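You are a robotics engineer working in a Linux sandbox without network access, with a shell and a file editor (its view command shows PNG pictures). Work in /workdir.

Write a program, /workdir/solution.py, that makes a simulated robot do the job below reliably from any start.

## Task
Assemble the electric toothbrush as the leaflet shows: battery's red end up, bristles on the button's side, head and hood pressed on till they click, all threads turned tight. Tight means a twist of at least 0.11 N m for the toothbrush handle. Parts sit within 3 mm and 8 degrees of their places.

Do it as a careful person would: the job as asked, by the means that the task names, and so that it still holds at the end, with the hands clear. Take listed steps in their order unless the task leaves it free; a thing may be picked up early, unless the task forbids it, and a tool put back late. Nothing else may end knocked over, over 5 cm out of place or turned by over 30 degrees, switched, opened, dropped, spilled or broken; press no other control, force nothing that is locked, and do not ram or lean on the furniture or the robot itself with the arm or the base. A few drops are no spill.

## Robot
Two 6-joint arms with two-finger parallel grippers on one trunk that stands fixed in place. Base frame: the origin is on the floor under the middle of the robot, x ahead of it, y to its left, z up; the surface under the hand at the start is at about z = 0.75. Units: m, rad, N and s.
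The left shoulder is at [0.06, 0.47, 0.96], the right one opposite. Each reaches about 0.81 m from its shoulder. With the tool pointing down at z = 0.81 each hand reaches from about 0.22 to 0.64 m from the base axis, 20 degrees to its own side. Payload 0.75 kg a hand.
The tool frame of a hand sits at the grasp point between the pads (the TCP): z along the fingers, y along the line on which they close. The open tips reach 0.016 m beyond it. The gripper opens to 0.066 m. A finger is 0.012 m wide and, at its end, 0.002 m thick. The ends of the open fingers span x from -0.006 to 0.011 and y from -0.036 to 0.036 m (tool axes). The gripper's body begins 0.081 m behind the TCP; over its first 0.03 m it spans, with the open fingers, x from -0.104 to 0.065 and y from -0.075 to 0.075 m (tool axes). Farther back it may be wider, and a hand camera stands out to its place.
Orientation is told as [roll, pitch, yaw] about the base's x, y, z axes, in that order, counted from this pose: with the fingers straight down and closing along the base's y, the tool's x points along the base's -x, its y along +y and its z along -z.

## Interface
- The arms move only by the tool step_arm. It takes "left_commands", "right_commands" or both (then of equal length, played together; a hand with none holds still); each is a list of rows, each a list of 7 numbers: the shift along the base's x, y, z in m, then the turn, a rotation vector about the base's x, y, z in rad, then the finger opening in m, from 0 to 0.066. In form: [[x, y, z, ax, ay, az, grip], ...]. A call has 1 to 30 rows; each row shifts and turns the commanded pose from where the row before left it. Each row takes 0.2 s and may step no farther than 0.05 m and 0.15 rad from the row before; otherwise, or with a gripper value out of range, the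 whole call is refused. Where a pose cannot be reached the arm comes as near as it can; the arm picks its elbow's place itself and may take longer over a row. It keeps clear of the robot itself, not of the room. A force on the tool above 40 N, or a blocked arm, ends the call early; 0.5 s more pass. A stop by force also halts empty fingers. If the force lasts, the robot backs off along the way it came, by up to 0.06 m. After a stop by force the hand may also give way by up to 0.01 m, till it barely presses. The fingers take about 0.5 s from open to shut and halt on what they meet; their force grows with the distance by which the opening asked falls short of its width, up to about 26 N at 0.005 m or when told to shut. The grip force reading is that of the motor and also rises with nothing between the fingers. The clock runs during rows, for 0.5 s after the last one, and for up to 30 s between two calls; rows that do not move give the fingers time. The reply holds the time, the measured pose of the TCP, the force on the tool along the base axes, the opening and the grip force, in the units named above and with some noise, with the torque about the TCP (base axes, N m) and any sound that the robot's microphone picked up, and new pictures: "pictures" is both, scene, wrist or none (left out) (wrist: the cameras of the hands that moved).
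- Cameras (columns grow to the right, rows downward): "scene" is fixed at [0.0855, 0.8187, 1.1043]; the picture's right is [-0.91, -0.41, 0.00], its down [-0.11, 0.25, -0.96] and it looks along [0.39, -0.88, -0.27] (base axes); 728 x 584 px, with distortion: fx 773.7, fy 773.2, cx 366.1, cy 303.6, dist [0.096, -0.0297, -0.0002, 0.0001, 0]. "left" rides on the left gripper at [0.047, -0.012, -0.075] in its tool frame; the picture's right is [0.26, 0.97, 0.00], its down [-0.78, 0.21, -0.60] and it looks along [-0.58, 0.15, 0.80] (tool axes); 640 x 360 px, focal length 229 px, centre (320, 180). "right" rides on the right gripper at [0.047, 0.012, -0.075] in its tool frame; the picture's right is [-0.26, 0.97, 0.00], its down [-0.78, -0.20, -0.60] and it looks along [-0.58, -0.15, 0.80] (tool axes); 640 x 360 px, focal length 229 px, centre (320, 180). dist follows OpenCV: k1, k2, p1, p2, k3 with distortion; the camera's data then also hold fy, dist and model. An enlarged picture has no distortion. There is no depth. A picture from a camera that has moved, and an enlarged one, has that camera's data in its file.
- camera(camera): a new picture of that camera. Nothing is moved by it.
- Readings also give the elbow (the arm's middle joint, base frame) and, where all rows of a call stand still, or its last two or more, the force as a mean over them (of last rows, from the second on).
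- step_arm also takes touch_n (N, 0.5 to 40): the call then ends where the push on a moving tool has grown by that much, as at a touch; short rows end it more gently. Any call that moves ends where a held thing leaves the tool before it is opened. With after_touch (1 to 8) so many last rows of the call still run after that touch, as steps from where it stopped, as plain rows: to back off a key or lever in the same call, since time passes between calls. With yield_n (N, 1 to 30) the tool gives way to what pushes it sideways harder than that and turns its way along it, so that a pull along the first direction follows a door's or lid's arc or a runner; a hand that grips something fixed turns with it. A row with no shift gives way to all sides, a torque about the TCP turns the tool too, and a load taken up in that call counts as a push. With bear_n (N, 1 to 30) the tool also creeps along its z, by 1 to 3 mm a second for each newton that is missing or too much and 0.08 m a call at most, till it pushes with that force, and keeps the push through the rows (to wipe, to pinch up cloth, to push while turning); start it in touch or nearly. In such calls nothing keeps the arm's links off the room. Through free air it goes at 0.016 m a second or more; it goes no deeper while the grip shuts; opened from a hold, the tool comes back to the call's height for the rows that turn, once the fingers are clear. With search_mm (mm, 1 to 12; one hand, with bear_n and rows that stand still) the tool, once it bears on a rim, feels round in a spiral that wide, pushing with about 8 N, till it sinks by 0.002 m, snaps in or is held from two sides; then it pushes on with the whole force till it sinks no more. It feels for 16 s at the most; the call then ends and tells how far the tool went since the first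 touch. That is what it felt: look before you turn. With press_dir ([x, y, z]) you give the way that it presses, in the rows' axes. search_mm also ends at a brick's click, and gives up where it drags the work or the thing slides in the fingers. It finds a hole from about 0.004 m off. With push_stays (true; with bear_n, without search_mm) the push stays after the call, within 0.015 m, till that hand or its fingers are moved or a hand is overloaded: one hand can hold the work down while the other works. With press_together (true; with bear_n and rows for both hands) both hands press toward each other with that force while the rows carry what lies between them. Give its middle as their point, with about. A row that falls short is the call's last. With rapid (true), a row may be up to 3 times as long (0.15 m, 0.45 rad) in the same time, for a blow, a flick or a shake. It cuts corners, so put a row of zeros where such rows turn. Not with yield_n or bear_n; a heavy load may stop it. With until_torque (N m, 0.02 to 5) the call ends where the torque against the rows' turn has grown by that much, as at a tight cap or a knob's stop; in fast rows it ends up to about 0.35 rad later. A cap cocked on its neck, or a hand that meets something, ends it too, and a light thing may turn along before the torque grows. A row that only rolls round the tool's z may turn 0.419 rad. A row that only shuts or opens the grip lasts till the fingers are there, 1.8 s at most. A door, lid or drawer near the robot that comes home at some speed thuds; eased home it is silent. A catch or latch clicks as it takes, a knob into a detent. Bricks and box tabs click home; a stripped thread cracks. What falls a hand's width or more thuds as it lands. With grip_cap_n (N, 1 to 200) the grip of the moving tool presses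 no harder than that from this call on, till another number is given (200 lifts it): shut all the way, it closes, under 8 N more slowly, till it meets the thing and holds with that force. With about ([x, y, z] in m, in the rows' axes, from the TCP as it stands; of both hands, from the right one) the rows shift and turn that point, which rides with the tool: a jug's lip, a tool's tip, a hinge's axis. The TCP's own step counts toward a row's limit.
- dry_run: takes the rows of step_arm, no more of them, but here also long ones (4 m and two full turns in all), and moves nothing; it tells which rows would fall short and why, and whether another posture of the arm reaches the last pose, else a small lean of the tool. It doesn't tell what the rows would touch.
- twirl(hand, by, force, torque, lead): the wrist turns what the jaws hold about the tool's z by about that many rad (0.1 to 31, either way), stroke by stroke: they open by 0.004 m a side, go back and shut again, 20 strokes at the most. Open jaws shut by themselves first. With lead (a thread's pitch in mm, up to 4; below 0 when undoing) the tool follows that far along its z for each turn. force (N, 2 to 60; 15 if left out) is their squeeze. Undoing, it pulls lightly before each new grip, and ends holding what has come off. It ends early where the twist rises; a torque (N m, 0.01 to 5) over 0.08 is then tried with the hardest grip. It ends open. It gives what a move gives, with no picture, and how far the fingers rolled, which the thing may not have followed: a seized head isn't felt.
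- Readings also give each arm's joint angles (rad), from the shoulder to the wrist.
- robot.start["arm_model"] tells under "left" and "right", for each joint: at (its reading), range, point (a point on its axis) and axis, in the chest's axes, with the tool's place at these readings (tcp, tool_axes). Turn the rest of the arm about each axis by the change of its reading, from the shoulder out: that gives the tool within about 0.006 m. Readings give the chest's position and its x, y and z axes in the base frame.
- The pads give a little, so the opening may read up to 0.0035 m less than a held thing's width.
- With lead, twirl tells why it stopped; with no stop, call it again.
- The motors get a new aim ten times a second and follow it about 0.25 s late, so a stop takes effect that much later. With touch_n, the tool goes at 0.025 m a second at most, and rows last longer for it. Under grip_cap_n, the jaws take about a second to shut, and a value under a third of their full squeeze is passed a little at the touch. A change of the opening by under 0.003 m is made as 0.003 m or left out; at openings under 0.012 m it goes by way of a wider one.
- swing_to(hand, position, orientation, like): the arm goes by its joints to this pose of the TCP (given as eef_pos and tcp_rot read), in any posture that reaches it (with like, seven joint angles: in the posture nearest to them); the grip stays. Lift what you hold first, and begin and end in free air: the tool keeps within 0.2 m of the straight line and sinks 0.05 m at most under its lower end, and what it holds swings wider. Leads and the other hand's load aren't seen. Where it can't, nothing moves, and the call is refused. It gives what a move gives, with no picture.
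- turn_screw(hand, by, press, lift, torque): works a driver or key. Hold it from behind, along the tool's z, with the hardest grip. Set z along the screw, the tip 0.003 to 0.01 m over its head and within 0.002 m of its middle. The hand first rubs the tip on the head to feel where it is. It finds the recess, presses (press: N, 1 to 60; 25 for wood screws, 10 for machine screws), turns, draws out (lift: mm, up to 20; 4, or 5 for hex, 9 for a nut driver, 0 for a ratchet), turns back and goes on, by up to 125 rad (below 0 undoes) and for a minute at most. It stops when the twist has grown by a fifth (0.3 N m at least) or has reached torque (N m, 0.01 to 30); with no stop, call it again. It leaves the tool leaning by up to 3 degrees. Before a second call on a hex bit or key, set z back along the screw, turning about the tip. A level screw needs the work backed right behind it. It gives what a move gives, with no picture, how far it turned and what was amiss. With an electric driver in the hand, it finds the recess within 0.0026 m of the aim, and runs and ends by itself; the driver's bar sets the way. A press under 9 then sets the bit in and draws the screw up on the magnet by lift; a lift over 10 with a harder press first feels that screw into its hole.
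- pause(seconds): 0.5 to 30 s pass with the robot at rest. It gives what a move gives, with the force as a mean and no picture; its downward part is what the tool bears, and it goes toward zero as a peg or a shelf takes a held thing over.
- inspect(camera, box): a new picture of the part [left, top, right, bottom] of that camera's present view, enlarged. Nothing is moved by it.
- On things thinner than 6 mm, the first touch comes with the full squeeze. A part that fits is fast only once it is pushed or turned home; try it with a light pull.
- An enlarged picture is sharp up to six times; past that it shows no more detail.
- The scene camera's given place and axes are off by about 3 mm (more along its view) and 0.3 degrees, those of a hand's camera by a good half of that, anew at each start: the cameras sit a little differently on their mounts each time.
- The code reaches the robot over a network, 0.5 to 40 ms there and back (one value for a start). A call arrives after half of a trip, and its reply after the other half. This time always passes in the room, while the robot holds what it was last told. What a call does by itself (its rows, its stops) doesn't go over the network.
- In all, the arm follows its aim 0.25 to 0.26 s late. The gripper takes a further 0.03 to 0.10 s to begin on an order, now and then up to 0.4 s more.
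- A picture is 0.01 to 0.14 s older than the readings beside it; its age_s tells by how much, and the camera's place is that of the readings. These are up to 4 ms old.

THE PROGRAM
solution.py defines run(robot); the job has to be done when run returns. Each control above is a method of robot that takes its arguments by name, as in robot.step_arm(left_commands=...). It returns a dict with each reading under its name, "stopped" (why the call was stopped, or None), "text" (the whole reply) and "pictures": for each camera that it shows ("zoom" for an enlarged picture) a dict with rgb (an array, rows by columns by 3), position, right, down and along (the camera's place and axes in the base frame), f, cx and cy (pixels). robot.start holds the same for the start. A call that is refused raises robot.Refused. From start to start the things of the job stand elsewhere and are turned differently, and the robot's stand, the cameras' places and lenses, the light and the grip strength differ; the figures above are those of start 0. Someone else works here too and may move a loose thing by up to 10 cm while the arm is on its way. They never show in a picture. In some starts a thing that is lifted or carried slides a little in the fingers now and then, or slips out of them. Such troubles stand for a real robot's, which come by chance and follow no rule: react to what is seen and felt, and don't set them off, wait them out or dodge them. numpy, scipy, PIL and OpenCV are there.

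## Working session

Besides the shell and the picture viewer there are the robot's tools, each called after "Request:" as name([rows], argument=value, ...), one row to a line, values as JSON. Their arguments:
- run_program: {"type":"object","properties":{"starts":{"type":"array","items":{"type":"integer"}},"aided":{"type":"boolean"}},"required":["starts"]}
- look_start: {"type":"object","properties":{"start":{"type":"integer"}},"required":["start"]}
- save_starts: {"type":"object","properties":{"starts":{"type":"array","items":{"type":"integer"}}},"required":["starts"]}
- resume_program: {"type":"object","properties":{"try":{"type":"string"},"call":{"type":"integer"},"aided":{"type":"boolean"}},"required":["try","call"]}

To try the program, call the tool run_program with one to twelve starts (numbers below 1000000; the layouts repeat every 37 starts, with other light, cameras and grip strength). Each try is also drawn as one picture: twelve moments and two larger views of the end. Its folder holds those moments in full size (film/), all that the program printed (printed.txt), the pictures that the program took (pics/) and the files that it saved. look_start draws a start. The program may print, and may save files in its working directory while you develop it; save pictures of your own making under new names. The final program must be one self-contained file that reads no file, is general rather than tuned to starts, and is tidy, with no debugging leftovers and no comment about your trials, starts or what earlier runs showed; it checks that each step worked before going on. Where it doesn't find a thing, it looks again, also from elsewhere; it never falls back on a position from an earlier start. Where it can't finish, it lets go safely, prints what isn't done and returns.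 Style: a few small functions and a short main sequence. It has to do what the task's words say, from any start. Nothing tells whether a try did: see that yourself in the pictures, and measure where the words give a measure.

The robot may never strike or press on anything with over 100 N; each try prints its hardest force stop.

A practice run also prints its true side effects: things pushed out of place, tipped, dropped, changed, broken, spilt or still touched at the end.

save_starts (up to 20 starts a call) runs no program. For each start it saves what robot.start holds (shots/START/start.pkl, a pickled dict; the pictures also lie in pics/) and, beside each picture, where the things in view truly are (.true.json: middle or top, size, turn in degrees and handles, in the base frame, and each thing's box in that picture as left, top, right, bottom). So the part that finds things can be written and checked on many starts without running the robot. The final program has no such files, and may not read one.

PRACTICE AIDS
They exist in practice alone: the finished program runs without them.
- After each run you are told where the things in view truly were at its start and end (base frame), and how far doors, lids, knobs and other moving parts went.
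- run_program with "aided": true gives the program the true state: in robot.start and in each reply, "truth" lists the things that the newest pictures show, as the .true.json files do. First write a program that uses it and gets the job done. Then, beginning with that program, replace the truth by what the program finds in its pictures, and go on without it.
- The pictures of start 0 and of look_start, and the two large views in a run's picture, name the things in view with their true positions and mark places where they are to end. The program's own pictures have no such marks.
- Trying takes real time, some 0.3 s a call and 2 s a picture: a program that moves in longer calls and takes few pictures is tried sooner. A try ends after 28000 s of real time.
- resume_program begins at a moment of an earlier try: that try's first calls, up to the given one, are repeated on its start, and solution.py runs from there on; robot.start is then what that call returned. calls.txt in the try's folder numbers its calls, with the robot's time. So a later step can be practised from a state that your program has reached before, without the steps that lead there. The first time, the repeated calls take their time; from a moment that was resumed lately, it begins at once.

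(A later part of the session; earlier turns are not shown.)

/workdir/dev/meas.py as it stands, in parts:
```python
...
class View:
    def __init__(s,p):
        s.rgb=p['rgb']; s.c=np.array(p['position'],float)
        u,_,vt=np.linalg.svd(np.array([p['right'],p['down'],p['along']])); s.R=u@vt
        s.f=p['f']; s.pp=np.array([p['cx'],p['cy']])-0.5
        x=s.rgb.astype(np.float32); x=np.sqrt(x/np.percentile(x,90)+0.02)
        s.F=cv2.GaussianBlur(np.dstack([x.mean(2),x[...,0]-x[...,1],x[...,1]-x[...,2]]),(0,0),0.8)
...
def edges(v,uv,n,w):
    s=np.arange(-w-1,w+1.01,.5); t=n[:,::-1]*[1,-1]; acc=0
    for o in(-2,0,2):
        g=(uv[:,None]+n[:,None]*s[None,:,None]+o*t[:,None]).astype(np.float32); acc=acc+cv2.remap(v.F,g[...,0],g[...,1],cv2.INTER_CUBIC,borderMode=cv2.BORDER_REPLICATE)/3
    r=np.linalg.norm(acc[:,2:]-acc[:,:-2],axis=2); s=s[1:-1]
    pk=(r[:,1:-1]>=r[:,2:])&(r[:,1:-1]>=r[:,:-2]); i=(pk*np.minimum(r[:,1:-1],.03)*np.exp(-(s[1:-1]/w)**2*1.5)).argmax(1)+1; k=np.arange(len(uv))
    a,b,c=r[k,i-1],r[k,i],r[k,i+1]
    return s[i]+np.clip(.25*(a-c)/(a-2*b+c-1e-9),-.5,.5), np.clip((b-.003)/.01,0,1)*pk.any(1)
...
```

View /workdir/tmp/a.png

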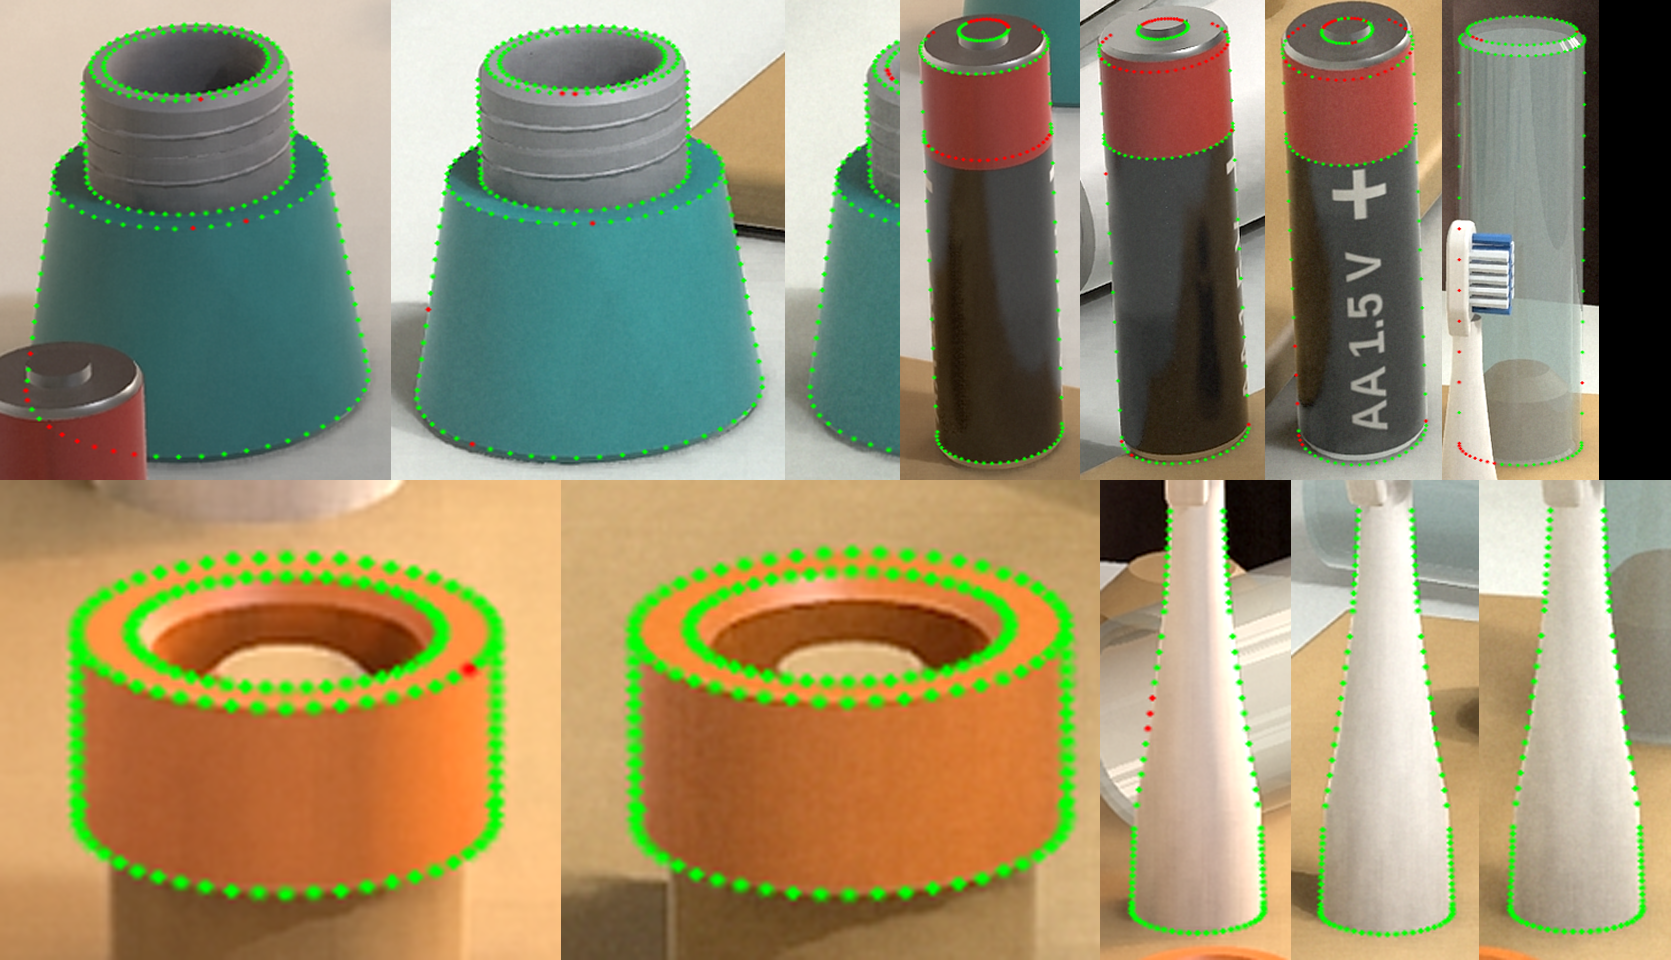

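```bash
cd /workdir; mkdir -p src; cat > src/a_geom.py <<'E'
import cv2
import numpy as np
from scipy.spatial.transform import Rotation

MM = 1e-3
DEG = np.pi / 180
X, Y, Z = np.eye(3)
DESK = 0.75
RNG = np.random.default_rng(0)


# ---------------------------------------------------------------- geometry

def norm(v):
    return np.linalg.norm(v, axis=-1)


def unit(v):
    v = np.asarray(v, float)
    return v / (norm(v)[..., None] + 1e-12)


def turn(rotvec):
    return Rotation.from_rotvec(rotvec).as_matrix()


def rotvec(R):
    return Rotation.from_matrix(R).as_rotvec()


def wrap(a):
    return (a + np.pi) % (2 * np.pi) - np.pi


def heading(a):
    return np.stack([np.cos(a), np.sin(a), 0 * a], -1)


def bearing(v):
    return np.arctan2(v[..., 1], v[..., 0])


def angle(a, b):
    return np.arccos(np.clip((unit(a) * unit(b)).sum(-1), -1, 1))


def arc(a, b):
    """The shortest rotation that takes direction a to direction b."""
    return turn(unit(np.cross(a, b)) * angle(a, b))


def pose(p=(0, 0, 0), R=np.eye(3)):
    p, R = np.asarray(p, float), np.asarray(R, float)
    T = np.zeros(np.broadcast_shapes(p.shape[:-1], R.shape[:-2]) + (4, 4))
    T[..., :3, :3], T[..., :3, 3], T[..., 3, 3] = R, p, 1
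    return T


def along(p, axis):
    """Poses at p whose z is the given axis."""
    z = unit(axis)
    x = unit(np.cross(np.where(np.abs(z[..., 2:]) > 0.9, Y, Z), z))
    return pose(p, np.stack([x, np.cross(z, x), z], -1))


def inv(T):
    return np.linalg.inv(T)


def place(T, points):
    return np.asarray(points) @ np.swapaxes(T[..., :3, :3], -1, -2) + (
        T[..., :3, 3] if np.ndim(points) == 1 else T[..., None, :3, 3])


def spot(T, height=0.0):
    """The point of a pose's z axis at that height."""
    return T[..., :3, 3] + height * T[..., :3, 2]


def nudge(T, step, about):
    """T shifted by step[:3] and turned by step[3:] about a point."""
    R = turn(step[..., 3:])
    return pose(about + step[..., :3] - R @ about, R) @ T


def offset(A, B, about):
    """The step for which nudge(B, step, about) is A."""
    D = A @ inv(B)
    return np.r_[place(D, about) - about, rotvec(D[:3, :3])]

E
cat > src/b_shapes.py <<'E'

# ------------------------------------------------------- shapes of the things

class Lathe:
    """A turned solid round z: profile and drawn rims as (height, radius) in mm."""

    def __init__(self, profile, rims, at=(0, 0, 0)):
        self.profile, self.rims, self.at = (np.array(a, float).reshape(-1, k) * MM
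                                            for a, k in ((profile, 2), (rims, 2), (at, 3)))

    def outline(self, eye, gap):
        eye = eye - self.at
        rho, phi = norm(eye[:, :2]), bearing(eye)
        parts = []
        for (z0, r0), (z1, r1) in zip(self.profile[:-1], self.profile[1:]):
            if z1 - z0 < 2.5 * MM:
                continue
            k = (r0 + (r1 - r0) / (z1 - z0) * (eye[:, 2] - z0)) / (rho + 1e-9)
            n = int((z1 - z0) / gap) + 1
            t = ((np.arange(n) + 0.5) / n)[:, None]
            for side in (1, -1):
                out = heading(phi + side * np.arccos(np.clip(k, -1, 1)))[:, None]
                run = out * (r1 - r0) + Z * (z1 - z0)
                parts.append((out * r0 + Z * z0 + t * run, unit(run) + 0 * t,
                              np.repeat(np.abs(k)[:, None] < 1, n, 1)))
        for z, r in self.rims:
            n = max(8, int(2 * np.pi * r / gap))
            out = heading(phi[:, None] + (np.arange(n) + 0.5) * 2 * np.pi / n)
            parts.append((out * r + Z * z, np.cross(Z, out), np.ones(out.shape[:2], bool)))
        points, tangents, seen = (np.concatenate(a, 1) for a in zip(*parts))
        return points + self.at, tangents, seen

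    def hides(self, points, eye):
        p, d = points - self.at, eye[:, None] - points
        hidden = np.zeros(p.shape[:2], bool)
        for z, r in self.profile:
            t = (z - p[..., 2]) / (d[..., 2] + 1e-12)
            miss = np.hypot(p[..., 0] + t * d[..., 0], p[..., 1] + t * d[..., 1])
            hidden |= (t > 1e-5) & (t < 1) & (miss < r - 0.1 * MM)
        t = -(p[..., :2] * d[..., :2]).sum(-1) / ((d[..., :2] ** 2).sum(-1) + 1e-12)
        q = p + np.clip(t, 0, 1)[..., None] * d
        wall = np.interp(q[..., 2], *self.profile.T, left=0, right=0)
        return hidden | (t > 1e-4) & (norm(q[..., :2]) < 0.97 * wall)


class Lines:
    """Straight edges (from, to, normals of the faces that meet there), in mm."""

    def __init__(self, edges):
        self.edges = [(np.array(a) * MM, np.array(b) * MM, np.array(n, float)) for a, b, n in edges]

    def outline(self, eye, gap):
        parts = []
        for a, b, normals in self.edges:
            n = int(norm(b - a) / gap) + 1
            points = a + ((np.arange(n) + 0.5) / n)[:, None] * (b - a) + 0 * eye[:, None]
            seen = ((eye - a) @ normals.T > 0).any(1)
            parts.append((points, 0 * points + unit(b - a), np.repeat(seen[:, None], n, 1)))
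        return tuple(np.concatenate(a, 1) for a in zip(*parts))

    def hides(self, points, eye):
        return np.zeros(points.shape[:2], bool)


class Shape:
    def __init__(self, pieces, height, radius, gap):
        self.pieces, self.height, self.radius, self.gap = pieces, height * MM, radius * MM, gap * MM

    def outline(self, T, eye, coarse=1):
        """Edge points, their tangents and which are seen, for each of the poses T."""
        eye = ((eye - T[:, :3, 3])[:, None] @ T[:, :3, :3])[:, 0]
        parts = [p.outline(eye, self.gap * coarse) for p in self.pieces]
        points, tangents, seen = (np.concatenate(a, 1) for a in zip(*parts))
        for piece in self.pieces:
            seen &= ~piece.hides(points, eye)
        return place(T, points), tangents @ np.swapaxes(T[:, :3, :3], 1, 2), seen

E
cat > src/c_vision.py <<'E'

# ------------------------------------------------------------------- vision

class View:
    """One picture with its camera, and the edges that it shows."""

    def __init__(self, picture):
        self.rgb, self.f = picture["rgb"], picture["f"]
        self.centre = np.array([picture["cx"], picture["cy"]]) - 0.5
        if "dist" in picture:
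            K = np.array([[self.f, 0, self.centre[0]], [0, self.f, self.centre[1]], [0, 0, 1]])
            self.rgb = cv2.undistort(self.rgb, K, np.array(picture["dist"], float))
        u, _, v = np.linalg.svd(np.array([picture[k] for k in ("right", "down", "along")]).T)
        self.T = pose(picture["position"], u @ v)
        self.size = np.array(self.rgb.shape[1::-1])
        self.free = np.ones(self.rgb.shape[:2], np.uint8)
        light = self.rgb.astype(np.float32)
        light = np.sqrt(light / max(np.percentile(light, 90), 30) + 0.03)
        r, g, b = np.moveaxis(light, 2, 0)
        self.tone = cv2.GaussianBlur(np.dstack([(r + g + b) / 3, 1.3 * (r - g), g - b]), (0, 0), 0.8)
        slope = np.abs(np.diff(cv2.blur(self.tone, (1, 5)), axis=1))
        self.grain = max(float(np.median(norm(slope))) * 2.5, 0.002)
        self.maps = {}

    def project(self, points):
        q = (points - self.T[:3, 3]) @ self.T[:3, :3]
        return self.f * q[..., :2] / np.maximum(q[..., 2:], 1e-3) + self.centre

    def ray(self, uv):
        q = (np.asarray(uv, float) - self.centre) / self.f
        return np.concatenate([q, np.ones(q.shape[:-1] + (1,))], -1) @ self.T[:3, :3].T

    def on_level(self, uv, z):
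        d = self.ray(uv)
        return self.T[:3, 3] + d * ((z - self.T[2, 3]) / np.minimum(d[..., 2], -1e-3))[..., None]

    def scale(self, point):
        """Pixels per metre at that point."""
        return self.f / max((point - self.T[:3, 3]) @ self.T[:3, 2], 0.02)

    def pixels(self, uv):
        """Column, row and whether the picture shows that place."""
        u, v = np.moveaxis(np.clip(np.rint(uv), 0, self.size - 1).astype(int), -1, 0)
        return u, v, ((uv > 3) & (uv < self.size - 4)).all(-1) & (self.free[v, u] > 0)

    def edge_maps(self, slack):
        """For 12 directions, how clear an edge lies within slack pixels."""
        if slack not in self.maps:
            tone = cv2.GaussianBlur(self.tone, (0, 0), 0.8)
            gx, gy = cv2.Sobel(tone, -1, 1, 0, scale=1 / 8), cv2.Sobel(tone, -1, 0, 1, scale=1 / 8)
            xx, xy, yy = (gx * gx).sum(2), (gx * gy).sum(2), (gy * gy).sum(2)
            maps = []
            for c, s, _ in heading(np.arange(12) * np.pi / 12).astype(np.float32):
                square = np.maximum(xx * c * c + 2 * xy * c * s + yy * s * s, 0)
                across, lengthwise = np.sqrt(square), np.sqrt(np.maximum(xx + yy - square, 0))
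                m = np.maximum(across - 1.5 * lengthwise - 0.3 * self.grain, 0) / (across + self.grain)
                m = cv2.dilate(cv2.blur(m, (3, 3)), np.ones((slack + 1 | 1,) * 2, np.uint8))
                maps.append(cv2.GaussianBlur(m, (0, 0), slack / 2.5))
            self.maps[slack] = np.array(maps)
        return self.maps[slack]

    def nearest_edges(self, uv, normal, reach):
        """Distance along each normal to the likeliest edge, and how clear that is."""
        s = np.arange(-np.ceil(reach) - 1, np.ceil(reach) + 1.1, 0.5)
        profile = 0
        for side in (-3, -1.5, 0, 1.5, 3):
            at = uv[:, None] + normal[:, None] * (s[:, None]) + (side * normal[:, ::-1] * (1, -1))[:, None]
            profile = profile + cv2.remap(self.tone, at.astype(np.float32), None, cv2.INTER_CUBIC,
                                          borderMode=cv2.BORDER_REPLICATE) / 5
        slope, s = norm(profile[:, 2:] - profile[:, :-2]), s[2:-2]
        before, here, after = slope[:, :-2], slope[:, 1:-1], slope[:, 2:]
        clear = np.maximum(here - 0.6 * self.grain, 0) / (here + self.grain)
        clear *= (here >= before) & (here > after)
        k = np.arange(len(uv)), (clear * np.exp(-1.5 * (s / reach) ** 2)).argmax(1)
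        fine = 0.25 * (before[k] - after[k]) / np.minimum(before[k] - 2 * here[k] + after[k], -1e-9)
        return s[k[1]] + np.clip(fine, -0.5, 0.5), clear[k]


def trace(view, shape, poses, coarse=1):
    """Outline of each pose in a view: points, pixels, pixel normals, which count."""
    points, tangents, seen = shape.outline(poses, view.T[:3, 3], coarse)
    uv = view.project(points)
    normal = unit(view.project(points + 1e-4 * tangents) - uv)[..., ::-1] * (1, -1)
    return points, uv, normal, seen & view.pixels(uv)[2]


def rate(views, shape, poses, slack):
    """A rough edge score for many poses at once."""
    scores = []
    for batch in np.array_split(poses, len(poses) // 1500 + 1):
        total = count = 0
        for view in views:
            _, uv, normal, seen = trace(view, shape, batch, 3)
            u, v, _ = view.pixels(uv)
            direction = np.rint(bearing(normal) * 12 / np.pi).astype(int) % 12
            total = total + (view.edge_maps(slack)[direction, v, u] * seen).sum(1)
            count = count + seen.sum(1) + 0.1 * seen.shape[1]
        scores.append(total / count)
    return np.concatenate(scores)


def edge_terms(view, shape, T, about, reach):
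    """Normal equations for a step of T that lays its outline on the edges, and the support."""
    points, uv, normal, seen = (a[0] for a in trace(view, shape, T[None]))
    if seen.sum() < 5:
        return np.zeros((6, 6)), np.zeros(6), 0.0, 0.1 * len(seen)
    points, uv, normal = points[seen], uv[seen], normal[seen]
    miss, clear = view.nearest_edges(uv, normal, reach)
    weight = clear * np.clip(1 - (miss / reach) ** 2, 0, 1) ** 2
    depth = (points - view.T[:3, 3]) @ view.T[:3, 2]
    push = np.c_[normal * view.f, -((uv - view.centre) * normal).sum(1)] @ view.T[:3, :3].T
    push /= depth[:, None]
    J = np.c_[push, np.cross(points - about, push)]
    A = J.T * weight / reach ** 2
    return A @ J, A @ miss, weight.sum(), seen.sum() + 0.1 * len(seen)


def refine(views, shape, T, prior, about, reaches):
    """Fit T to the edges; prior gives a pose's step from what is expected, and its stiffness."""
    for reach in reaches:
        H, g, total, count = (sum(a) for a in zip(*(edge_terms(v, shape, T, about, reach) for v in views)))
        off, stiffness = prior(T)
        T = nudge(T, np.linalg.solve(H + stiffness, g - stiffness @ off), about)
    return T, total / count

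E
cat > dev/dbg.py <<'E'
import pickle, glob, json, sys
np.set_printoptions(precision=3, suppress=True, linewidth=200)
def bright(rgb): return np.clip((rgb[:,:,::-1]/max(np.percentile(rgb,98),20))**.75*255,0,255).astype('uint8').copy()
def overlay(view,items,zoom=1,im=None):
    im=bright(view.rgb) if im is None else im
    if zoom!=1: im=cv2.resize(im,None,fx=zoom,fy=zoom,interpolation=cv2.INTER_CUBIC)
    for shape,T in items:
        _,uv,n,seen=(a[0] for a in trace(view,shape,T[None]))
        if seen.sum()==0: continue
        miss,clear=view.nearest_edges(uv[seen],n[seen],2.5)
        for p,m,c in zip(uv[seen],miss,clear):
            cv2.circle(im,tuple(np.round(((p+.5)*zoom-.5)*16).astype(int).tolist()),12,(0,255,0) if c>.25 and abs(m)<1.5 else (0,0,255),-1,cv2.LINE_AA,4)
    return im
def tile(ims,cols,path,size=None):
    if size: ims=[cv2.resize(i,None,fx=min(size[0]/i.shape[1],size[1]/i.shape[0]),fy=min(size[0]/i.shape[1],size[1]/i.shape[0]),interpolation=cv2.INTER_AREA) for i in ims]
    H=max(i.shape[0] for i in ims); W=max(i.shape[1] for i in ims)
    ims=[np.pad(i,((0,H-i.shape[0]),(0,W-i.shape[1]),(0,0))) for i in ims]; ims+=[ims[0]*0]*(-len(ims)%cols)
    cv2.imwrite(path,np.vstack([np.hstack(ims[i:i+cols]) for i in range(0,len(ims),cols)]))
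def fitdims(make,dims,obs,free=None,reaches=(8,6,5,4,3,3,2,2,2),dp=2.):
    """obs: list of [views, T, sigma6]"""
    names=[k for k in dims if free is None or k in free]; nd=len(names); x0=np.array([dims[k] for k in names],float); x=x0.copy()
    T0=[o[1].copy() for o in obs]; mk=lambda x: make(**{**dims,**dict(zip(names,x))})
    for w in reaches:
        N=nd+6*len(obs); H=np.zeros((N,N)); g=np.zeros(N); H[:nd,:nd]+=np.eye(nd)/dp**2; g[:nd]+=(x0-x)/dp**2
        S=mk(x); Sd=[mk(x+np.eye(nd)[i]*1e-3) for i in range(nd)]
        for j,(views,T,sig) in enumerate(obs):
            sl=slice(nd+6*j,nd+6*j+6); ab=spot(T0[j],S.height/2); K=np.diag(1/np.array(sig,float)**2); H[sl,sl]+=K; g[sl]-=K@offset(T,T0[j],ab)
            for v in views:
                P,uv,n,k=(a[0] for a in trace(v,S,T[None])); 
                if k.sum()<5: continue
                e,c=v.nearest_edges(uv[k],n[k],w); wt=c*np.clip(1-(e/w)**2,0,1)**2/(w/2)**2; J=np.zeros((k.sum(),N))
                for i in range(nd):
                    u2=trace(v,Sd[i],T[None])[1][0]
                    if len(u2)==len(uv): J[:,i]=((u2-uv)*n).sum(1)[k]/1e-3
                for i in range(6): J[:,nd+6*j+i]=((v.project(place(nudge(np.eye(4),np.eye(6)[i]*1e-6,ab),P))-uv)*n).sum(1)[k]/1e-6
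                H+=J.T@(J*wt[:,None]); g+=J.T@(wt*e)
        d=np.linalg.solve(H,g); x=x+d[:nd]
        for j,o in enumerate(obs): o[1]=nudge(o[1],d[nd+6*j:][:6],spot(T0[j],S.height/2))
    print({k:round(float(a),2) for k,a in zip(names,x)}); return mk(x)
def near(T0,about,sig):
    K=np.diag(1/np.array(sig,float)**2); return lambda T:(offset(T,T0,about),K)
def hunt(views,shape,T0,sig,n=6000,slack=6,top=12):
    ab=spot(T0,shape.height/2); C=nudge(T0,RNG.normal(size=(n,6))*sig,ab); s=rate(views,shape,C,slack)
    return max((refine(views,shape,C[i],near(T0,ab,sig),ab,(10,8,6,4,3,2,2)) for i in np.argsort(-s)[:top]),key=lambda r:r[1])
E
cat > dev/m2.py <<'E'
def load(s,n):
    L=pickle.load(open(f'runs/006_start{s}/log.pkl','rb')); l=[l for l in L if l['name']==n][0]; return View(l['pic']),l['truth']
def handle(r0,z1,r1,z2,r2,z3,r3,z4,r4,z5,r5,H,r6):
    return Shape([Lathe([(0,r0),(z1,r1),(z2,r2),(z3,r3),(z3,r4),(z4-1,r4),(z4,r4-1),(z4,r5),(z5-1,r5),(z5,r5-1),(z5,r6),(H,r6)],[(0,r0),(z3,r3),(z3,r4),(z4-1,r4),(z4,r5),(z5-1,r5)])],H,r0,1.5)
d=dict(r0=13.9,z1=25,r1=13.4,z2=50,r2=13,z3=74,r3=12,z4=81,r4=10,z5=89,r5=4.7,H=107,r6=1.5)
S=handle(**d); obs=[]
for s in (2,3,7,1):
    if s==1:
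        p=json.load(open('runs/004_start1/pics/007_zoom.json')); p['rgb']=cv2.imread('runs/004_start1/pics/007_zoom.png')[:,:,::-1]; v=View(p); t=dict(centre=[0.421, 0.268, 0.769],tilt=84)
    else: v,t=load(s,'toothbrush handle')
    best=(None,0)
    for a in np.arange(0,360,15):
        ax=heading(a*DEG)*np.sin(t['tilt']*DEG)+Z*np.cos(t['tilt']*DEG); r=hunt([v],S,along(np.array(t['centre'])-.054*ax,ax),[.003]*3+[.02,.02,.13],n=500,top=2)
        if r[1]>best[1]: best=r
    print(s,t.get('yaw'),best[1],spot(best[0],.054),best[0][:3,2]); T=best[0]; T[:3,3]+=unit(T[:3,3]-v.T[:3,3])*(norm(t['centre']-v.T[:3,3])-norm(spot(T,.054)-v.T[:3,3]))
    obs.append([[v],T,[.001]*3+[.03]*3])
S=fitdims(handle,d,obs,[k for k in d if k not in('z1','z2')])
ims=[overlay(o[0][0],[(S,o[1])]) for o in obs]
def slab(a,b,h):
    c=[(a,b),(-a,b),(-a,-b),(a,-b)]; E=[]
    for p,q in zip(c,c[1:]+c[:1]):
        n=unit(np.r_[np.add(p,q),0]); E+=[((*p,h),(*q,h),[-n]),((*p,0.5),(*q,0.5),[n])]
    return Lines(E)
def bb(a,b,h,xp,rp,zp,Hp,xs,rs,ri,Hs): return Shape([slab(a,b,h),Lathe([(8,rp),(zp,rp),(Hp,rp-3)],[(8,rp),(zp,rp),(Hp,rp-3)],(xp,0,0)),Lathe([(8,rs),(Hs,rs)],[(8,rs),(Hs,rs),(Hs,ri)],(xs,0,0))],34,70,2.5)
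def hb(a,b,h,xp,rp,zp,Hp,xs,rs): return Shape([slab(a,b,h),Lathe([(8,rp),(zp,rp),(Hp,rp-4)],[(8,rp),(zp,rp),(Hp,rp-4)],(xp,0,0)),Lathe([(8,rs),(16,rs)],[(8,rs)],(xs,0,0))],24,95,2.5)
for n,mk,d in [('battery board',bb,dict(a=70,b=40,h=7.6,xp=28,rp=7.2,zp=31,Hp=34,xs=-28,rs=10.2,ri=7.8,Hs=20)),('brush head board',hb,dict(a=95,b=40,h=7.6,xp=60,rp=10,zp=20,Hp=24,xs=-60,rs=7))]:
    obs=[]
    for s in (2,3,7):
        v,t=load(s,n); sig=[.002,.002,.002,.003,.003,.01]; T,sc=hunt([v],mk(**d),pose([*t['centre'][:2],DESK],turn(Z*t['yaw']*DEG)),sig); obs.append([[v],T,sig]); print(sc)
    S=fitdims(mk,d,obs,[k for k in d if k not in 'ab'],reaches=(14,12,10,8,6,4,3,2,2)); ims.append(overlay(obs[1][0][0],[(S,obs[1][1])]))
tile(ims,3,'tmp/a.png',(600,480))
E
cat > dev/x.sh <<'E'
#!/bin/bash
# run a dev script on top of the library
cd /workdir; cat src/[a-y]_*.py dev/dbg.py "$1" > tmp/_x.py; shift; python3 tmp/_x.py "$@"
E
chmod +x dev/x.sh; time dev/x.sh dev/m2.py
```

```text
2 -18.0 0.5047341593637298 [0.541 0.244 0.762] [ 0.011  0.999 -0.042]
3 -101.0 0.4411763911953082 [0.477 0.222 0.76 ] [ 0.277  0.96  -0.033]
7 -67.0 0.4027577415923196 [0.466 0.261 0.769] [-0.791  0.604  0.103]
1 None 0.4377958414197805 [0.418 0.268 0.77 ] [-0.779  0.617  0.111]
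{'r0': 13.82, 'r1': 13.89, 'r2': 13.55, 'z3': 75.06, 'r3': 12.04, 'z4': 82.92, 'r4': 9.85, 'z5': 90.11, 'r5': 5.04, 'H': 107.0, 'r6': 1.59}
0.33820840293555515
0.27784059389996274
0.3547158020344408
{'h': 6.75, 'xp': 28.02, 'rp': 7.26, 'zp': 30.7, 'Hp': 33.66, 'xs': -29.03, 'rs': 9.7, 'ri': 6.78, 'Hs': 19.37}
0.5889231225931476
0.46722587499894785
0.4446593688442771
{'h': 6.84, 'xp': 59.4, 'rp': 9.55, 'zp': 20.1, 'Hp': 23.9, 'xs': -60.54, 'rs': 7.02}
real	0m17.802s
user	0m16.709s
sys	0m0.481s
```

View /workdir/tmp/a.png

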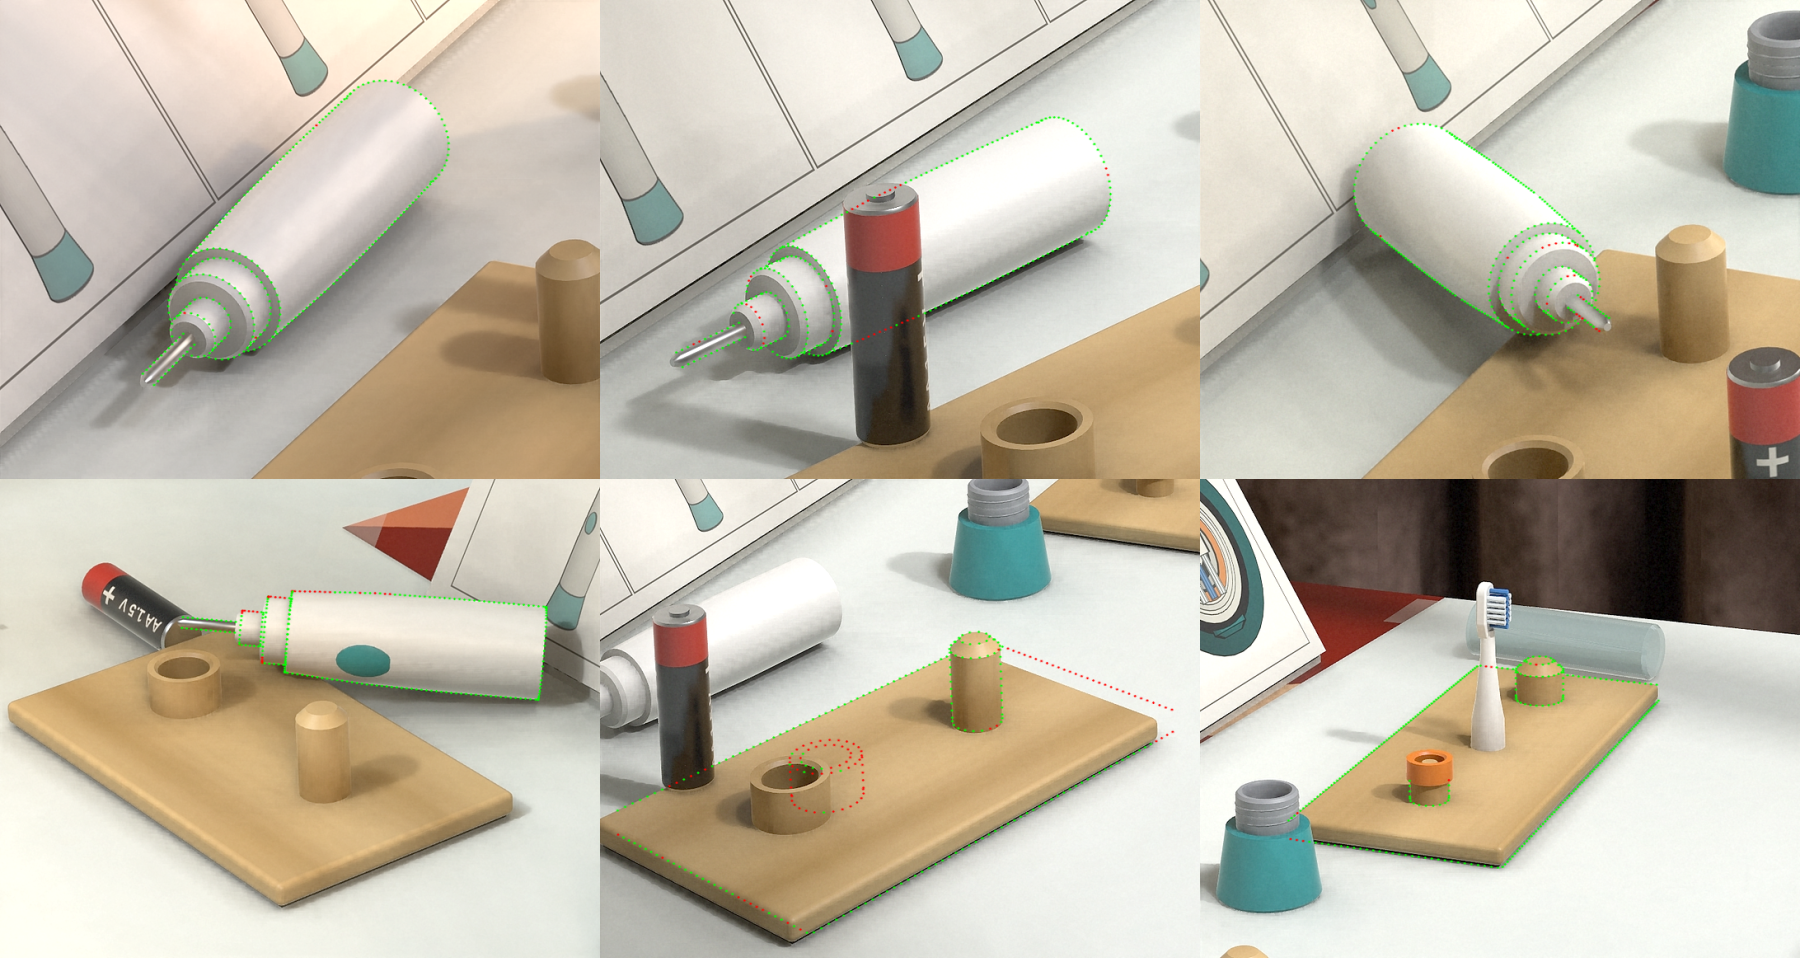

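```bash
cd /workdir; cat > dev/m3.py <<'E'
def load(s,n):
    L=pickle.load(open(f'runs/006_start{s}/log.pkl','rb')); l=[l for l in L if l['name']==n][0]; return View(l['pic']),l['truth']
def slab(a,b,h):
    c=[(a,b),(-a,b),(-a,-b),(a,-b)]; E=[]
    for p,q in zip(c,c[1:]+c[:1]):
        n=unit(np.r_[np.add(p,q),0]); E+=[((*p,h),(*q,h),[-n]),((*p,0.5),(*q,0.5),[n])]
    return Lines(E)
def bb(a,b,h,xp,rp,zp,Hp,xs,rs,ri,Hs): return Shape([slab(a,b,h),Lathe([(8,rp),(zp,rp),(Hp,rp-3)],[(8,rp),(zp,rp),(Hp,rp-3)],(xp,0,0)),Lathe([(8,rs),(Hs,rs)],[(8,rs),(Hs,rs),(Hs,ri)],(xs,0,0))],34,70,2.5)
for n,mk,d in [('battery board',bb,dict(a=70,b=40,h=7,xp=35,rp=7.2,zp=31,Hp=34,xs=-35,rs=10.2,ri=7.8,Hs=20))]:
    obs=[]
    for s in (2,3,7):
        v,t=load(s,n); sig=[.002,.002,.002,.003,.003,.01]; T,sc=hunt([v],mk(**d),pose([*t['centre'][:2],DESK],turn(Z*t['yaw']*DEG)),sig); obs.append([[v],T,sig]); print(sc)
    S=fitdims(mk,d,obs,[k for k in d if k not in 'ab'],reaches=(14,12,10,8,6,4,3,2,2))
def leaf(y0,z0,y1,z1,a=210):
    c=[(a,y0,z0),(-a,y0,z0),(-a,y1,z1),(a,y1,z1)]
    return Shape([Lines([(p,q,[(0,-1,.5)]) for p,q in zip(c,c[1:]+c[:1])])],265,210,6)
def truth(s):
    th={}
    for c in ('scene','left','right'):
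        for t in json.load(open(f'shots/{s}/pics/000_{c}.true.json'))['things']: th[t['name']]=t
    return th
obs=[]
for s in (1,2,3,4,5,6,7,8,15):
    st=pickle.load(open(f'shots/{s}/start.pkl','rb')); t=truth(s)['toothbrush leaflet']
    obs.append([[View(st['pictures']['scene'])],pose([*t['centre'][:2],DESK],turn(Z*t['yaw']*DEG)),[.003]*3+[.003,.003,.008]])
best=max(((sum(rate(o[0],leaf(y0,2,y1,265),o[1][None],6)[0] for o in obs),y0,y1) for y0 in range(-100,-80,4) for y1 in range(0,100,4))); print(best)
S=fitdims(leaf,dict(y0=best[1],z0=2,y1=best[2],z1=265),obs,dp=5)
a,b=S.pieces[0].edges[1][:2]; L=norm(b-a); print(a,b,L,np.degrees(np.arctan2(b[1]-a[1],b[2]-a[2])))
acc=[]
for (v,),T,_ in obs:
    u,w=np.meshgrid(np.arange(-220,220,.5)*MM,np.arange(L+.01,-.01,-.0005)); P=u[...,None]*X+a*[0,1,1]+w[...,None]*unit(b-a)
    uv=v.project(place(T,P.reshape(-1,3))).reshape(*u.shape,2).astype(np.float32); im=cv2.remap(v.rgb.astype(np.float32),uv,None,cv2.INTER_CUBIC); acc.append(im/np.percentile(im,80))
im=np.median(acc,0); cv2.imwrite('tmp/a.png',bright(im*200)); g=im.mean(2)
from scipy.signal import find_peaks
print('cols',-220+.5*find_peaks(-np.median(g[100:-40],0),prominence=.04)[0]); print('rows',(L+.01)*1e3-.5*find_peaks(-np.median(g[:,50:-50],1),prominence=.04)[0])
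E
time dev/x.sh dev/m3.py
```

```text
0.5036494386683412
0.559895222315815
0.5028377310353545
{'h': 7.13, 'xp': 35.65, 'rp': 7.24, 'zp': 31.02, 'Hp': 33.96, 'xs': -34.64, 'rs': 10.12, 'ri': 7.38, 'Hs': 19.34}
(np.float64(4.952476518600289), -92, 52)
{'y0': -94.26, 'z0': 2.69, 'y1': 56.68, 'z1': 263.78}
[-0.21  -0.094  0.003] [-0.21   0.057  0.264] 0.3015789402527143 30.033701979864865
cols [-200.5 -188.  -151.5 -137.  -101.   -54.5  -39.5    0.    44.   100.5  150.   181.   200.5]
rows [292.079 286.579 279.079 270.579 251.079 204.579 139.079 127.079   7.079  -1.921]
real	0m7.741s
user	0m7.159s
sys	0m1.032s
```

View /workdir/tmp/a.png

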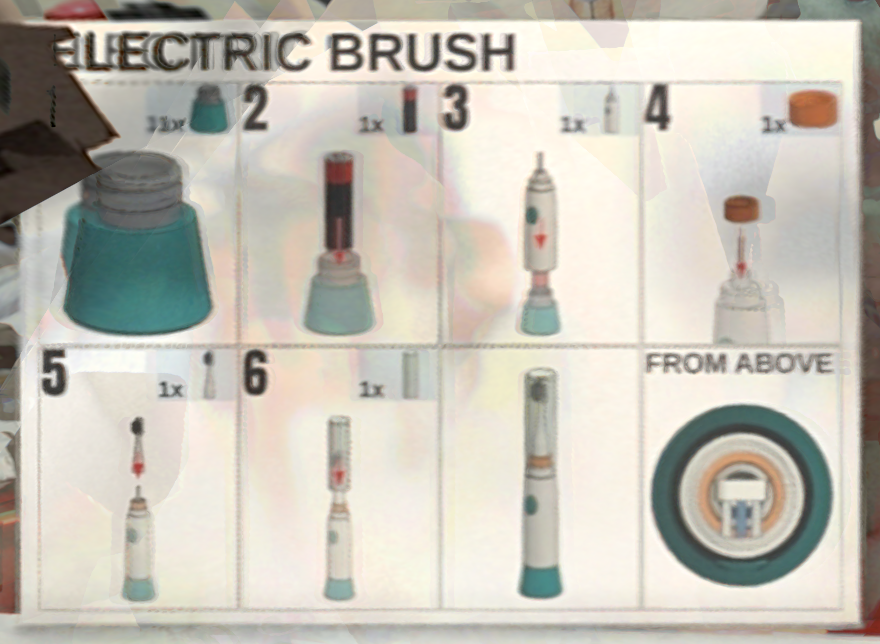

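```bash
cd /workdir; cat >> src/b_shapes.py <<'E'

def slab(a, b):
    corners = [(a, b), (-a, b), (-a, -b), (a, -b)]
    edges = []
    for p, q in zip(corners, corners[1:] + corners[:1]):
        out = unit([p[0] + q[0], p[1] + q[1], 0])
        edges += [((*p, 7), (*q, 7), [-out]), ((*p, 0.5), (*q, 0.5), [out])]
    return Lines(edges)


def peg(x, radius, top, chamfer):
    profile = [(8, radius), (top - chamfer, radius), (top, radius - chamfer)]
    return Lathe(profile, profile, (x, 0, 0))


def on_leaflet(x, up):
    return x, -94.3 + up * np.sin(30 * DEG), 2.7 + up * np.cos(30 * DEG)


def leaflet_lines():
    rows = [((-w, up), (w, up)) for w, up in ((210, 0), (200, 7), (200, 139), (200, 270.5), (210, 301.5))]
    columns = [((x, 7), (x, 270.5)) for x in (-200.5, -100.5, 0, 100.5, 200.5)]
    sides = [((x, 0), (x, 301.5)) for x in (-210, 210)]
    return Lines([(on_leaflet(*a), on_leaflet(*b), [(0, -0.87, 0.5)]) for a, b in rows + columns + sides])


SHAPES = {
    "leaflet": Shape([leaflet_lines()], 265, 210, 8),
    "battery board": Shape([slab(70, 40), peg(35, 7.2, 34, 3),
                            Lathe([(8, 10.1), (19.5, 10.1)], [(8, 10.1), (19.5, 10.1), (19.5, 7.6)], (-35, 0, 0))],
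                           34, 70, 2.5),
    "head board": Shape([slab(95, 40), peg(60, 9.6, 24, 4), Lathe([(8, 7), (16, 7)], [(8, 7)], (-60, 0, 0))],
                        24, 95, 2.5),
    "foot": Shape([Lathe([(0.7, 17.45), (24, 13.85), (24, 10.45), (35.1, 10.45), (36, 9.6)],
                         [(0.7, 17.45), (24, 13.85), (24, 10.45), (36, 9.6), (36, 8.3)])], 36, 17.5, 1.2),
    "battery": Shape([Lathe([(0.5, 7.1), (48, 7.1), (48.5, 6.5), (48.5, 2.75), (50, 2.75)],
                            [(0.5, 7.1), (37, 7.1), (48, 7.1), (50, 2.75)])], 50, 7.1, 1),
    "handle": Shape([Lathe([(0, 13.85), (25, 13.9), (50, 13.55), (75, 12.05), (75, 9.85), (82, 9.85), (83, 8.9),
                            (83, 5), (89, 5), (90, 4), (90, 1.55), (107, 1.55)],
                           [(0, 13.85), (75, 12.05), (75, 9.85), (82, 9.85), (83, 5), (89, 5)])], 108, 14, 1.4),
    "ring": Shape([Lathe([(0, 8.25), (7.8, 8.25)], [(0, 8.25), (7.8, 8.25), (7.8, 6.1)])], 8, 8.3, 0.7),
    "head": Shape([Lathe([(0, 6.65), (9.5, 6.35), (30.5, 3.3), (43, 2.6)], [(0, 6.65)])], 64, 6.7, 0.8),
    "hood": Shape([Lathe([(0, 12), (82.4, 12), (84, 10.5)], [(0, 12), (82.4, 12), (84, 10.5)])], 84, 12, 1.4),
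}

E
cat >> dev/dbg.py <<'E'
NAMES={'toothbrush leaflet':'leaflet','battery board':'battery board','brush head board':'head board','toothbrush foot':'foot','toothbrush battery':'battery','toothbrush handle':'handle','colour ring':'ring','brush head':'head','toothbrush hood':'hood'}
def truth(s):
    th={}
    for c in ('scene','left','right'):
        for t in json.load(open(f'shots/{s%37}/pics/000_{c}.true.json'))['things']: 
            if t['name'] in NAMES: th[NAMES[t['name']]]=t
    return th
def tpose(t): return pose([*t['centre'][:2],t['centre'][2]-t['size'][2]/2],turn(Z*t['yaw']*DEG))
class Group:
    def __init__(s,items): s.items=items; s.height=0
    def outline(s,T,eye,coarse=1): return tuple(np.concatenate(a,1) for a in zip(*[S.outline(T@P,eye,coarse) for S,P in s.items]))
def darkmask(v):
    g=cv2.GaussianBlur(v.rgb.max(2),(0,0),2)<0.3*np.percentile(v.rgb,85)
    g=cv2.morphologyEx(g.astype('uint8'),cv2.MORPH_OPEN,np.ones((9,9))); v.free=1-cv2.dilate(g,np.ones((9,9)))
E
cat > dev/m4.py <<'E'
def camfit(pic,G,guess=None):
    v=View(pic); darkmask(v); c=v.T[:3,3]; sig=np.r_[[.006]*3,[.04]*3]
    C=nudge(np.eye(4),RNG.normal(size=(2500,6))*sig,c); s=rate([v],G,C,6)
    T,sc=max((refine([v],G,C[i],near(np.eye(4),c,sig*2),c,(8,6,5,4,3,2,2,2)) for i in np.argsort(-s)[:10]),key=lambda r:r[1])
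    return v,T,sc
def rot(rpy): return Rotation.from_euler('xyz',rpy).as_matrix()@np.diag([-1.,1,-1])
def rep(tag,st,h,T,sc):
    H=pose(st[h+'_eef_pos'],rot(st[h+'_tcp_rot'])); o=offset(inv(T)@H,H,H[:3,3]); r=unit((H[:3,3]-[.06,.47 if h=='left' else -.47,0])*[1,1,0]); B=np.array([r,np.cross(Z,r),Z])
    print(tag,h,'%.2f'%sc,'rad/tan/z mm',(B@o[:3]*1e3).round(1),'deg',(B@o[3:]/DEG).round(1),'q',np.array(st[h+'_joint angles'])[[0,1,3,4,5,6]].round(2))
mk=lambda th: Group([(SHAPES[n],tpose(th[n])) for n in('leaflet','battery board','head board','foot') if n in th])
L=pickle.load(open('runs/005_start0/log.pkl','rb')); G=mk(truth(0)); ims=[]
for i,l in enumerate(L[:15]):
    v,T,sc=camfit(l['pic'],G); rep(i,l['state'],'left',T,sc); ims.append(overlay(v,[(G,T)]))
for s in range(0,12):
    st=pickle.load(open(f'shots/{s}/start.pkl','rb')); G=mk(truth(s))
    for h in('left','right'):
        v,T,sc=camfit(st['pictures'][h],G); rep('s%d'%s,st,h,T,sc); ims.append(overlay(v,[(G,T)]))
tile([ims[0],ims[10],ims[17],ims[20]],2,'tmp/a.png')
E
time dev/x.sh dev/m4.py
```

```text
0 left 0.41 rad/tan/z mm [-0.3  0.9 -0.2] deg [-0.1  0.1 -1. ] q [0.67 0.28 1.56 0.   1.3  0.67]
1 left 0.41 rad/tan/z mm [2.9 3.  0.5] deg [-0.7  0.9 -0.9] q [0.66 0.31 1.53 0.   1.3  0.66]
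2 left 0.40 rad/tan/z mm [-0.2  1.3 -0.4] deg [-0.2  0.  -1. ] q [0.67 0.31 1.54 0.   1.3  0.66]
3 left 0.41 rad/tan/z mm [-0.7  1.6 -0.9] deg [-0.2 -0.1 -1.1] q [0.65 0.29 1.58 0.   1.29 0.65]
4 left 0.41 rad/tan/z mm [3.4 3.3 0.9] deg [-0.7  1.1 -0.9] q [0.67 0.29 1.56 0.   1.3  0.67]
5 left 0.40 rad/tan/z mm [2.5 2.8 0.2] deg [-0.7  0.9 -0.9] q [0.67 0.29 1.53 0.   1.33 0.67]
6 left 0.40 rad/tan/z mm [2.6 3.2 0.2] deg [-0.8  0.9 -0.9] q [0.67 0.29 1.54 0.   1.3  0.67]
7 left 0.38 rad/tan/z mm [-1.1  4.4  2.2] deg [-0.9  0.1 -1.4] q [ 0.68  0.29  1.55 -0.01  1.3   1.18]
8 left 0.41 rad/tan/z mm [3.9 1.9 1.2] deg [-0.7  1.4 -1. ] q [0.67 0.29 1.55 0.01 1.3  0.17]
9 left 0.42 rad/tan/z mm [2.8 3.  0.5] deg [-0.8  0.9 -0.9] q [0.67 0.29 1.55 0.   1.3  0.67]
10 left 0.43 rad/tan/z mm [2.3 1.4 2. ] deg [-0.9  0.2 -1. ] q [0.57 0.51 1.25 0.21 1.71 0.57]
11 left 0.41 rad/tan/z mm [-0.2  1.4 -0.2] deg [-0.2  0.1 -1. ] q [ 0.67  0.31  1.55 -0.    1.3   0.67]
12 left 0.40 rad/tan/z mm [2.8 3.  0.1] deg [ 0.1  1.5 -0.6] q [ 0.8   0.15  1.83 -0.35  0.92  0.97]
13 left 0.35 rad/tan/z mm [ 2.9  1.8 -0.4] deg [-0.6  1.5 -0.9] q [ 0.8   0.47  1.32 -0.28  1.64  0.81]
14 left 0.44 rad/tan/z mm [0.3 1.3 0.8] deg [-0.2 -0.4 -1. ] q [0.51 0.19 1.77 0.41 1.03 0.33]
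s0 left 0.39 rad/tan/z mm [ 0.6  5.4 -0.1] deg [-1.   0.5 -1.3] q [ 0.67 -0.02  1.5   0.    1.67  0.67]
s0 right 0.48 rad/tan/z mm [-3.1  2.5  4.3] deg [-1.6  2.2  0.1] q [0.92 0.37 1.2  0.   1.59 0.92]
s1 left 0.51 rad/tan/z mm [4.7 1.5 0.2] deg [ 2.  -0.1  0.9] q [0.89 0.21 1.28 0.   1.67 0.89]
s1 right 0.44 rad/tan/z mm [ 2.7  1.6 -1.4] deg [-1.7 -0.2 -0.4] q [0.71 0.14 1.41 0.   1.6  0.71]
s2 left 0.46 rad/tan/z mm [ 2.9  2.7 -2.2] deg [4.4 0.2 1.6] q [0.74 0.26 1.44 0.   1.46 0.74]
s2 right 0.48 rad/tan/z mm [-0.7 -1.6  2.8] deg [-1.2  1.6  2.5] q [1.07 0.35 1.14 0.   1.66 1.06]
s3 left 0.51 rad/tan/z mm [-0.   1.4  3.1] deg [-5.   0.5  0.2] q [0.72 0.18 1.44 0.   1.53 0.72]
s3 right 0.40 rad/tan/z mm [4.1 6.9 3.6] deg [-0.8 -2.  -0. ] q [0.76 0.34 1.42 0.   1.4  0.76]
s4 left 0.59 rad/tan/z mm [1.2 4.1 2.3] deg [ 2.1  2.3 -4. ] q [0.74 0.23 1.45 0.   1.48 0.73]
s4 right 0.52 rad/tan/z mm [ 3.  -2.   0.5] deg [-3.8  1.3 -1.6] q [0.9  0.27 1.25 0.   1.64 0.9 ]
s5 left 0.46 rad/tan/z mm [-0.  -6.4  6.3] deg [ 0.  -1.5 -0.3] q [1.   0.71 0.81 0.   1.64 0.99]
s5 right 0.36 rad/tan/z mm [-1.1 -1.   0.3] deg [-3.7  0.4  1. ] q [0.46 0.22 1.39 0.   1.55 0.45]
s6 left 0.55 rad/tan/z mm [ 4.5  1.3 -3. ] deg [ 1.9 -1.7 -2.3] q [1.05 0.26 1.21 0.   1.69 1.05]
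s6 right 0.46 rad/tan/z mm [ 4.4  0.9 -1. ] deg [-2.7 -1.2  1.9] q [0.75 0.29 1.42 0.   1.44 0.74]
s7 left 0.39 rad/tan/z mm [-4.6 -3.4  3.8] deg [-2.9  0.9  5.9] q [ 0.54  0.04  1.63 -0.    1.48  0.53]
s7 right 0.38 rad/tan/z mm [ 5.1  6.8 -0.3] deg [-0.8 -2.1 -0.4] q [0.96 0.51 1.16 0.   1.49 0.95]
s8 left 0.50 rad/tan/z mm [ 2.   0.6 -0.5] deg [-2.  -0.8  1. ] q [0.91 0.29 1.39 0.   1.48 0.9 ]
s8 right 0.56 rad/tan/z mm [-3.9 -5.8  2. ] deg [ 1.5  3.6 -1.2] q [ 0.88  0.16  1.33 -0.    1.66  0.88]
s9 left 0.55 rad/tan/z mm [ 2.2 -1.6 -0.3] deg [ 0.3 -0.4 -5.2] q [0.71 0.13 1.49 0.   1.54 0.7 ]
s9 right 0.46 rad/tan/z mm [-8.5 -3.6  2.3] deg [1.1 3.8 1.6] q [0.92 0.35 1.26 0.   1.56 0.92]
s10 left 0.44 rad/tan/z mm [-1.7  5.6  1.3] deg [-0.7  4.2 -2. ] q [0.94 0.45 1.24 0.   1.46 0.94]
s10 right 0.48 rad/tan/z mm [ 1.   2.1 -0.2] deg [ 0.8 -0.6  3.4] q [0.87 0.03 1.43 0.   1.7  0.86]
s11 left 0.52 rad/tan/z mm [-2.7 -5.8  1.3] deg [-2.5 -2.2 -0.6] q [ 0.69  0.05  1.48 -0.    1.63  0.69]
s11 right 0.37 rad/tan/z mm [-5.1  3.7  2.5] deg [ 1.8  1.1 -0.2] q [0.98 0.61 0.89 0.   1.65 0.97]
real	1m2.374s
user	0m59.238s
sys	0m2.144s
```

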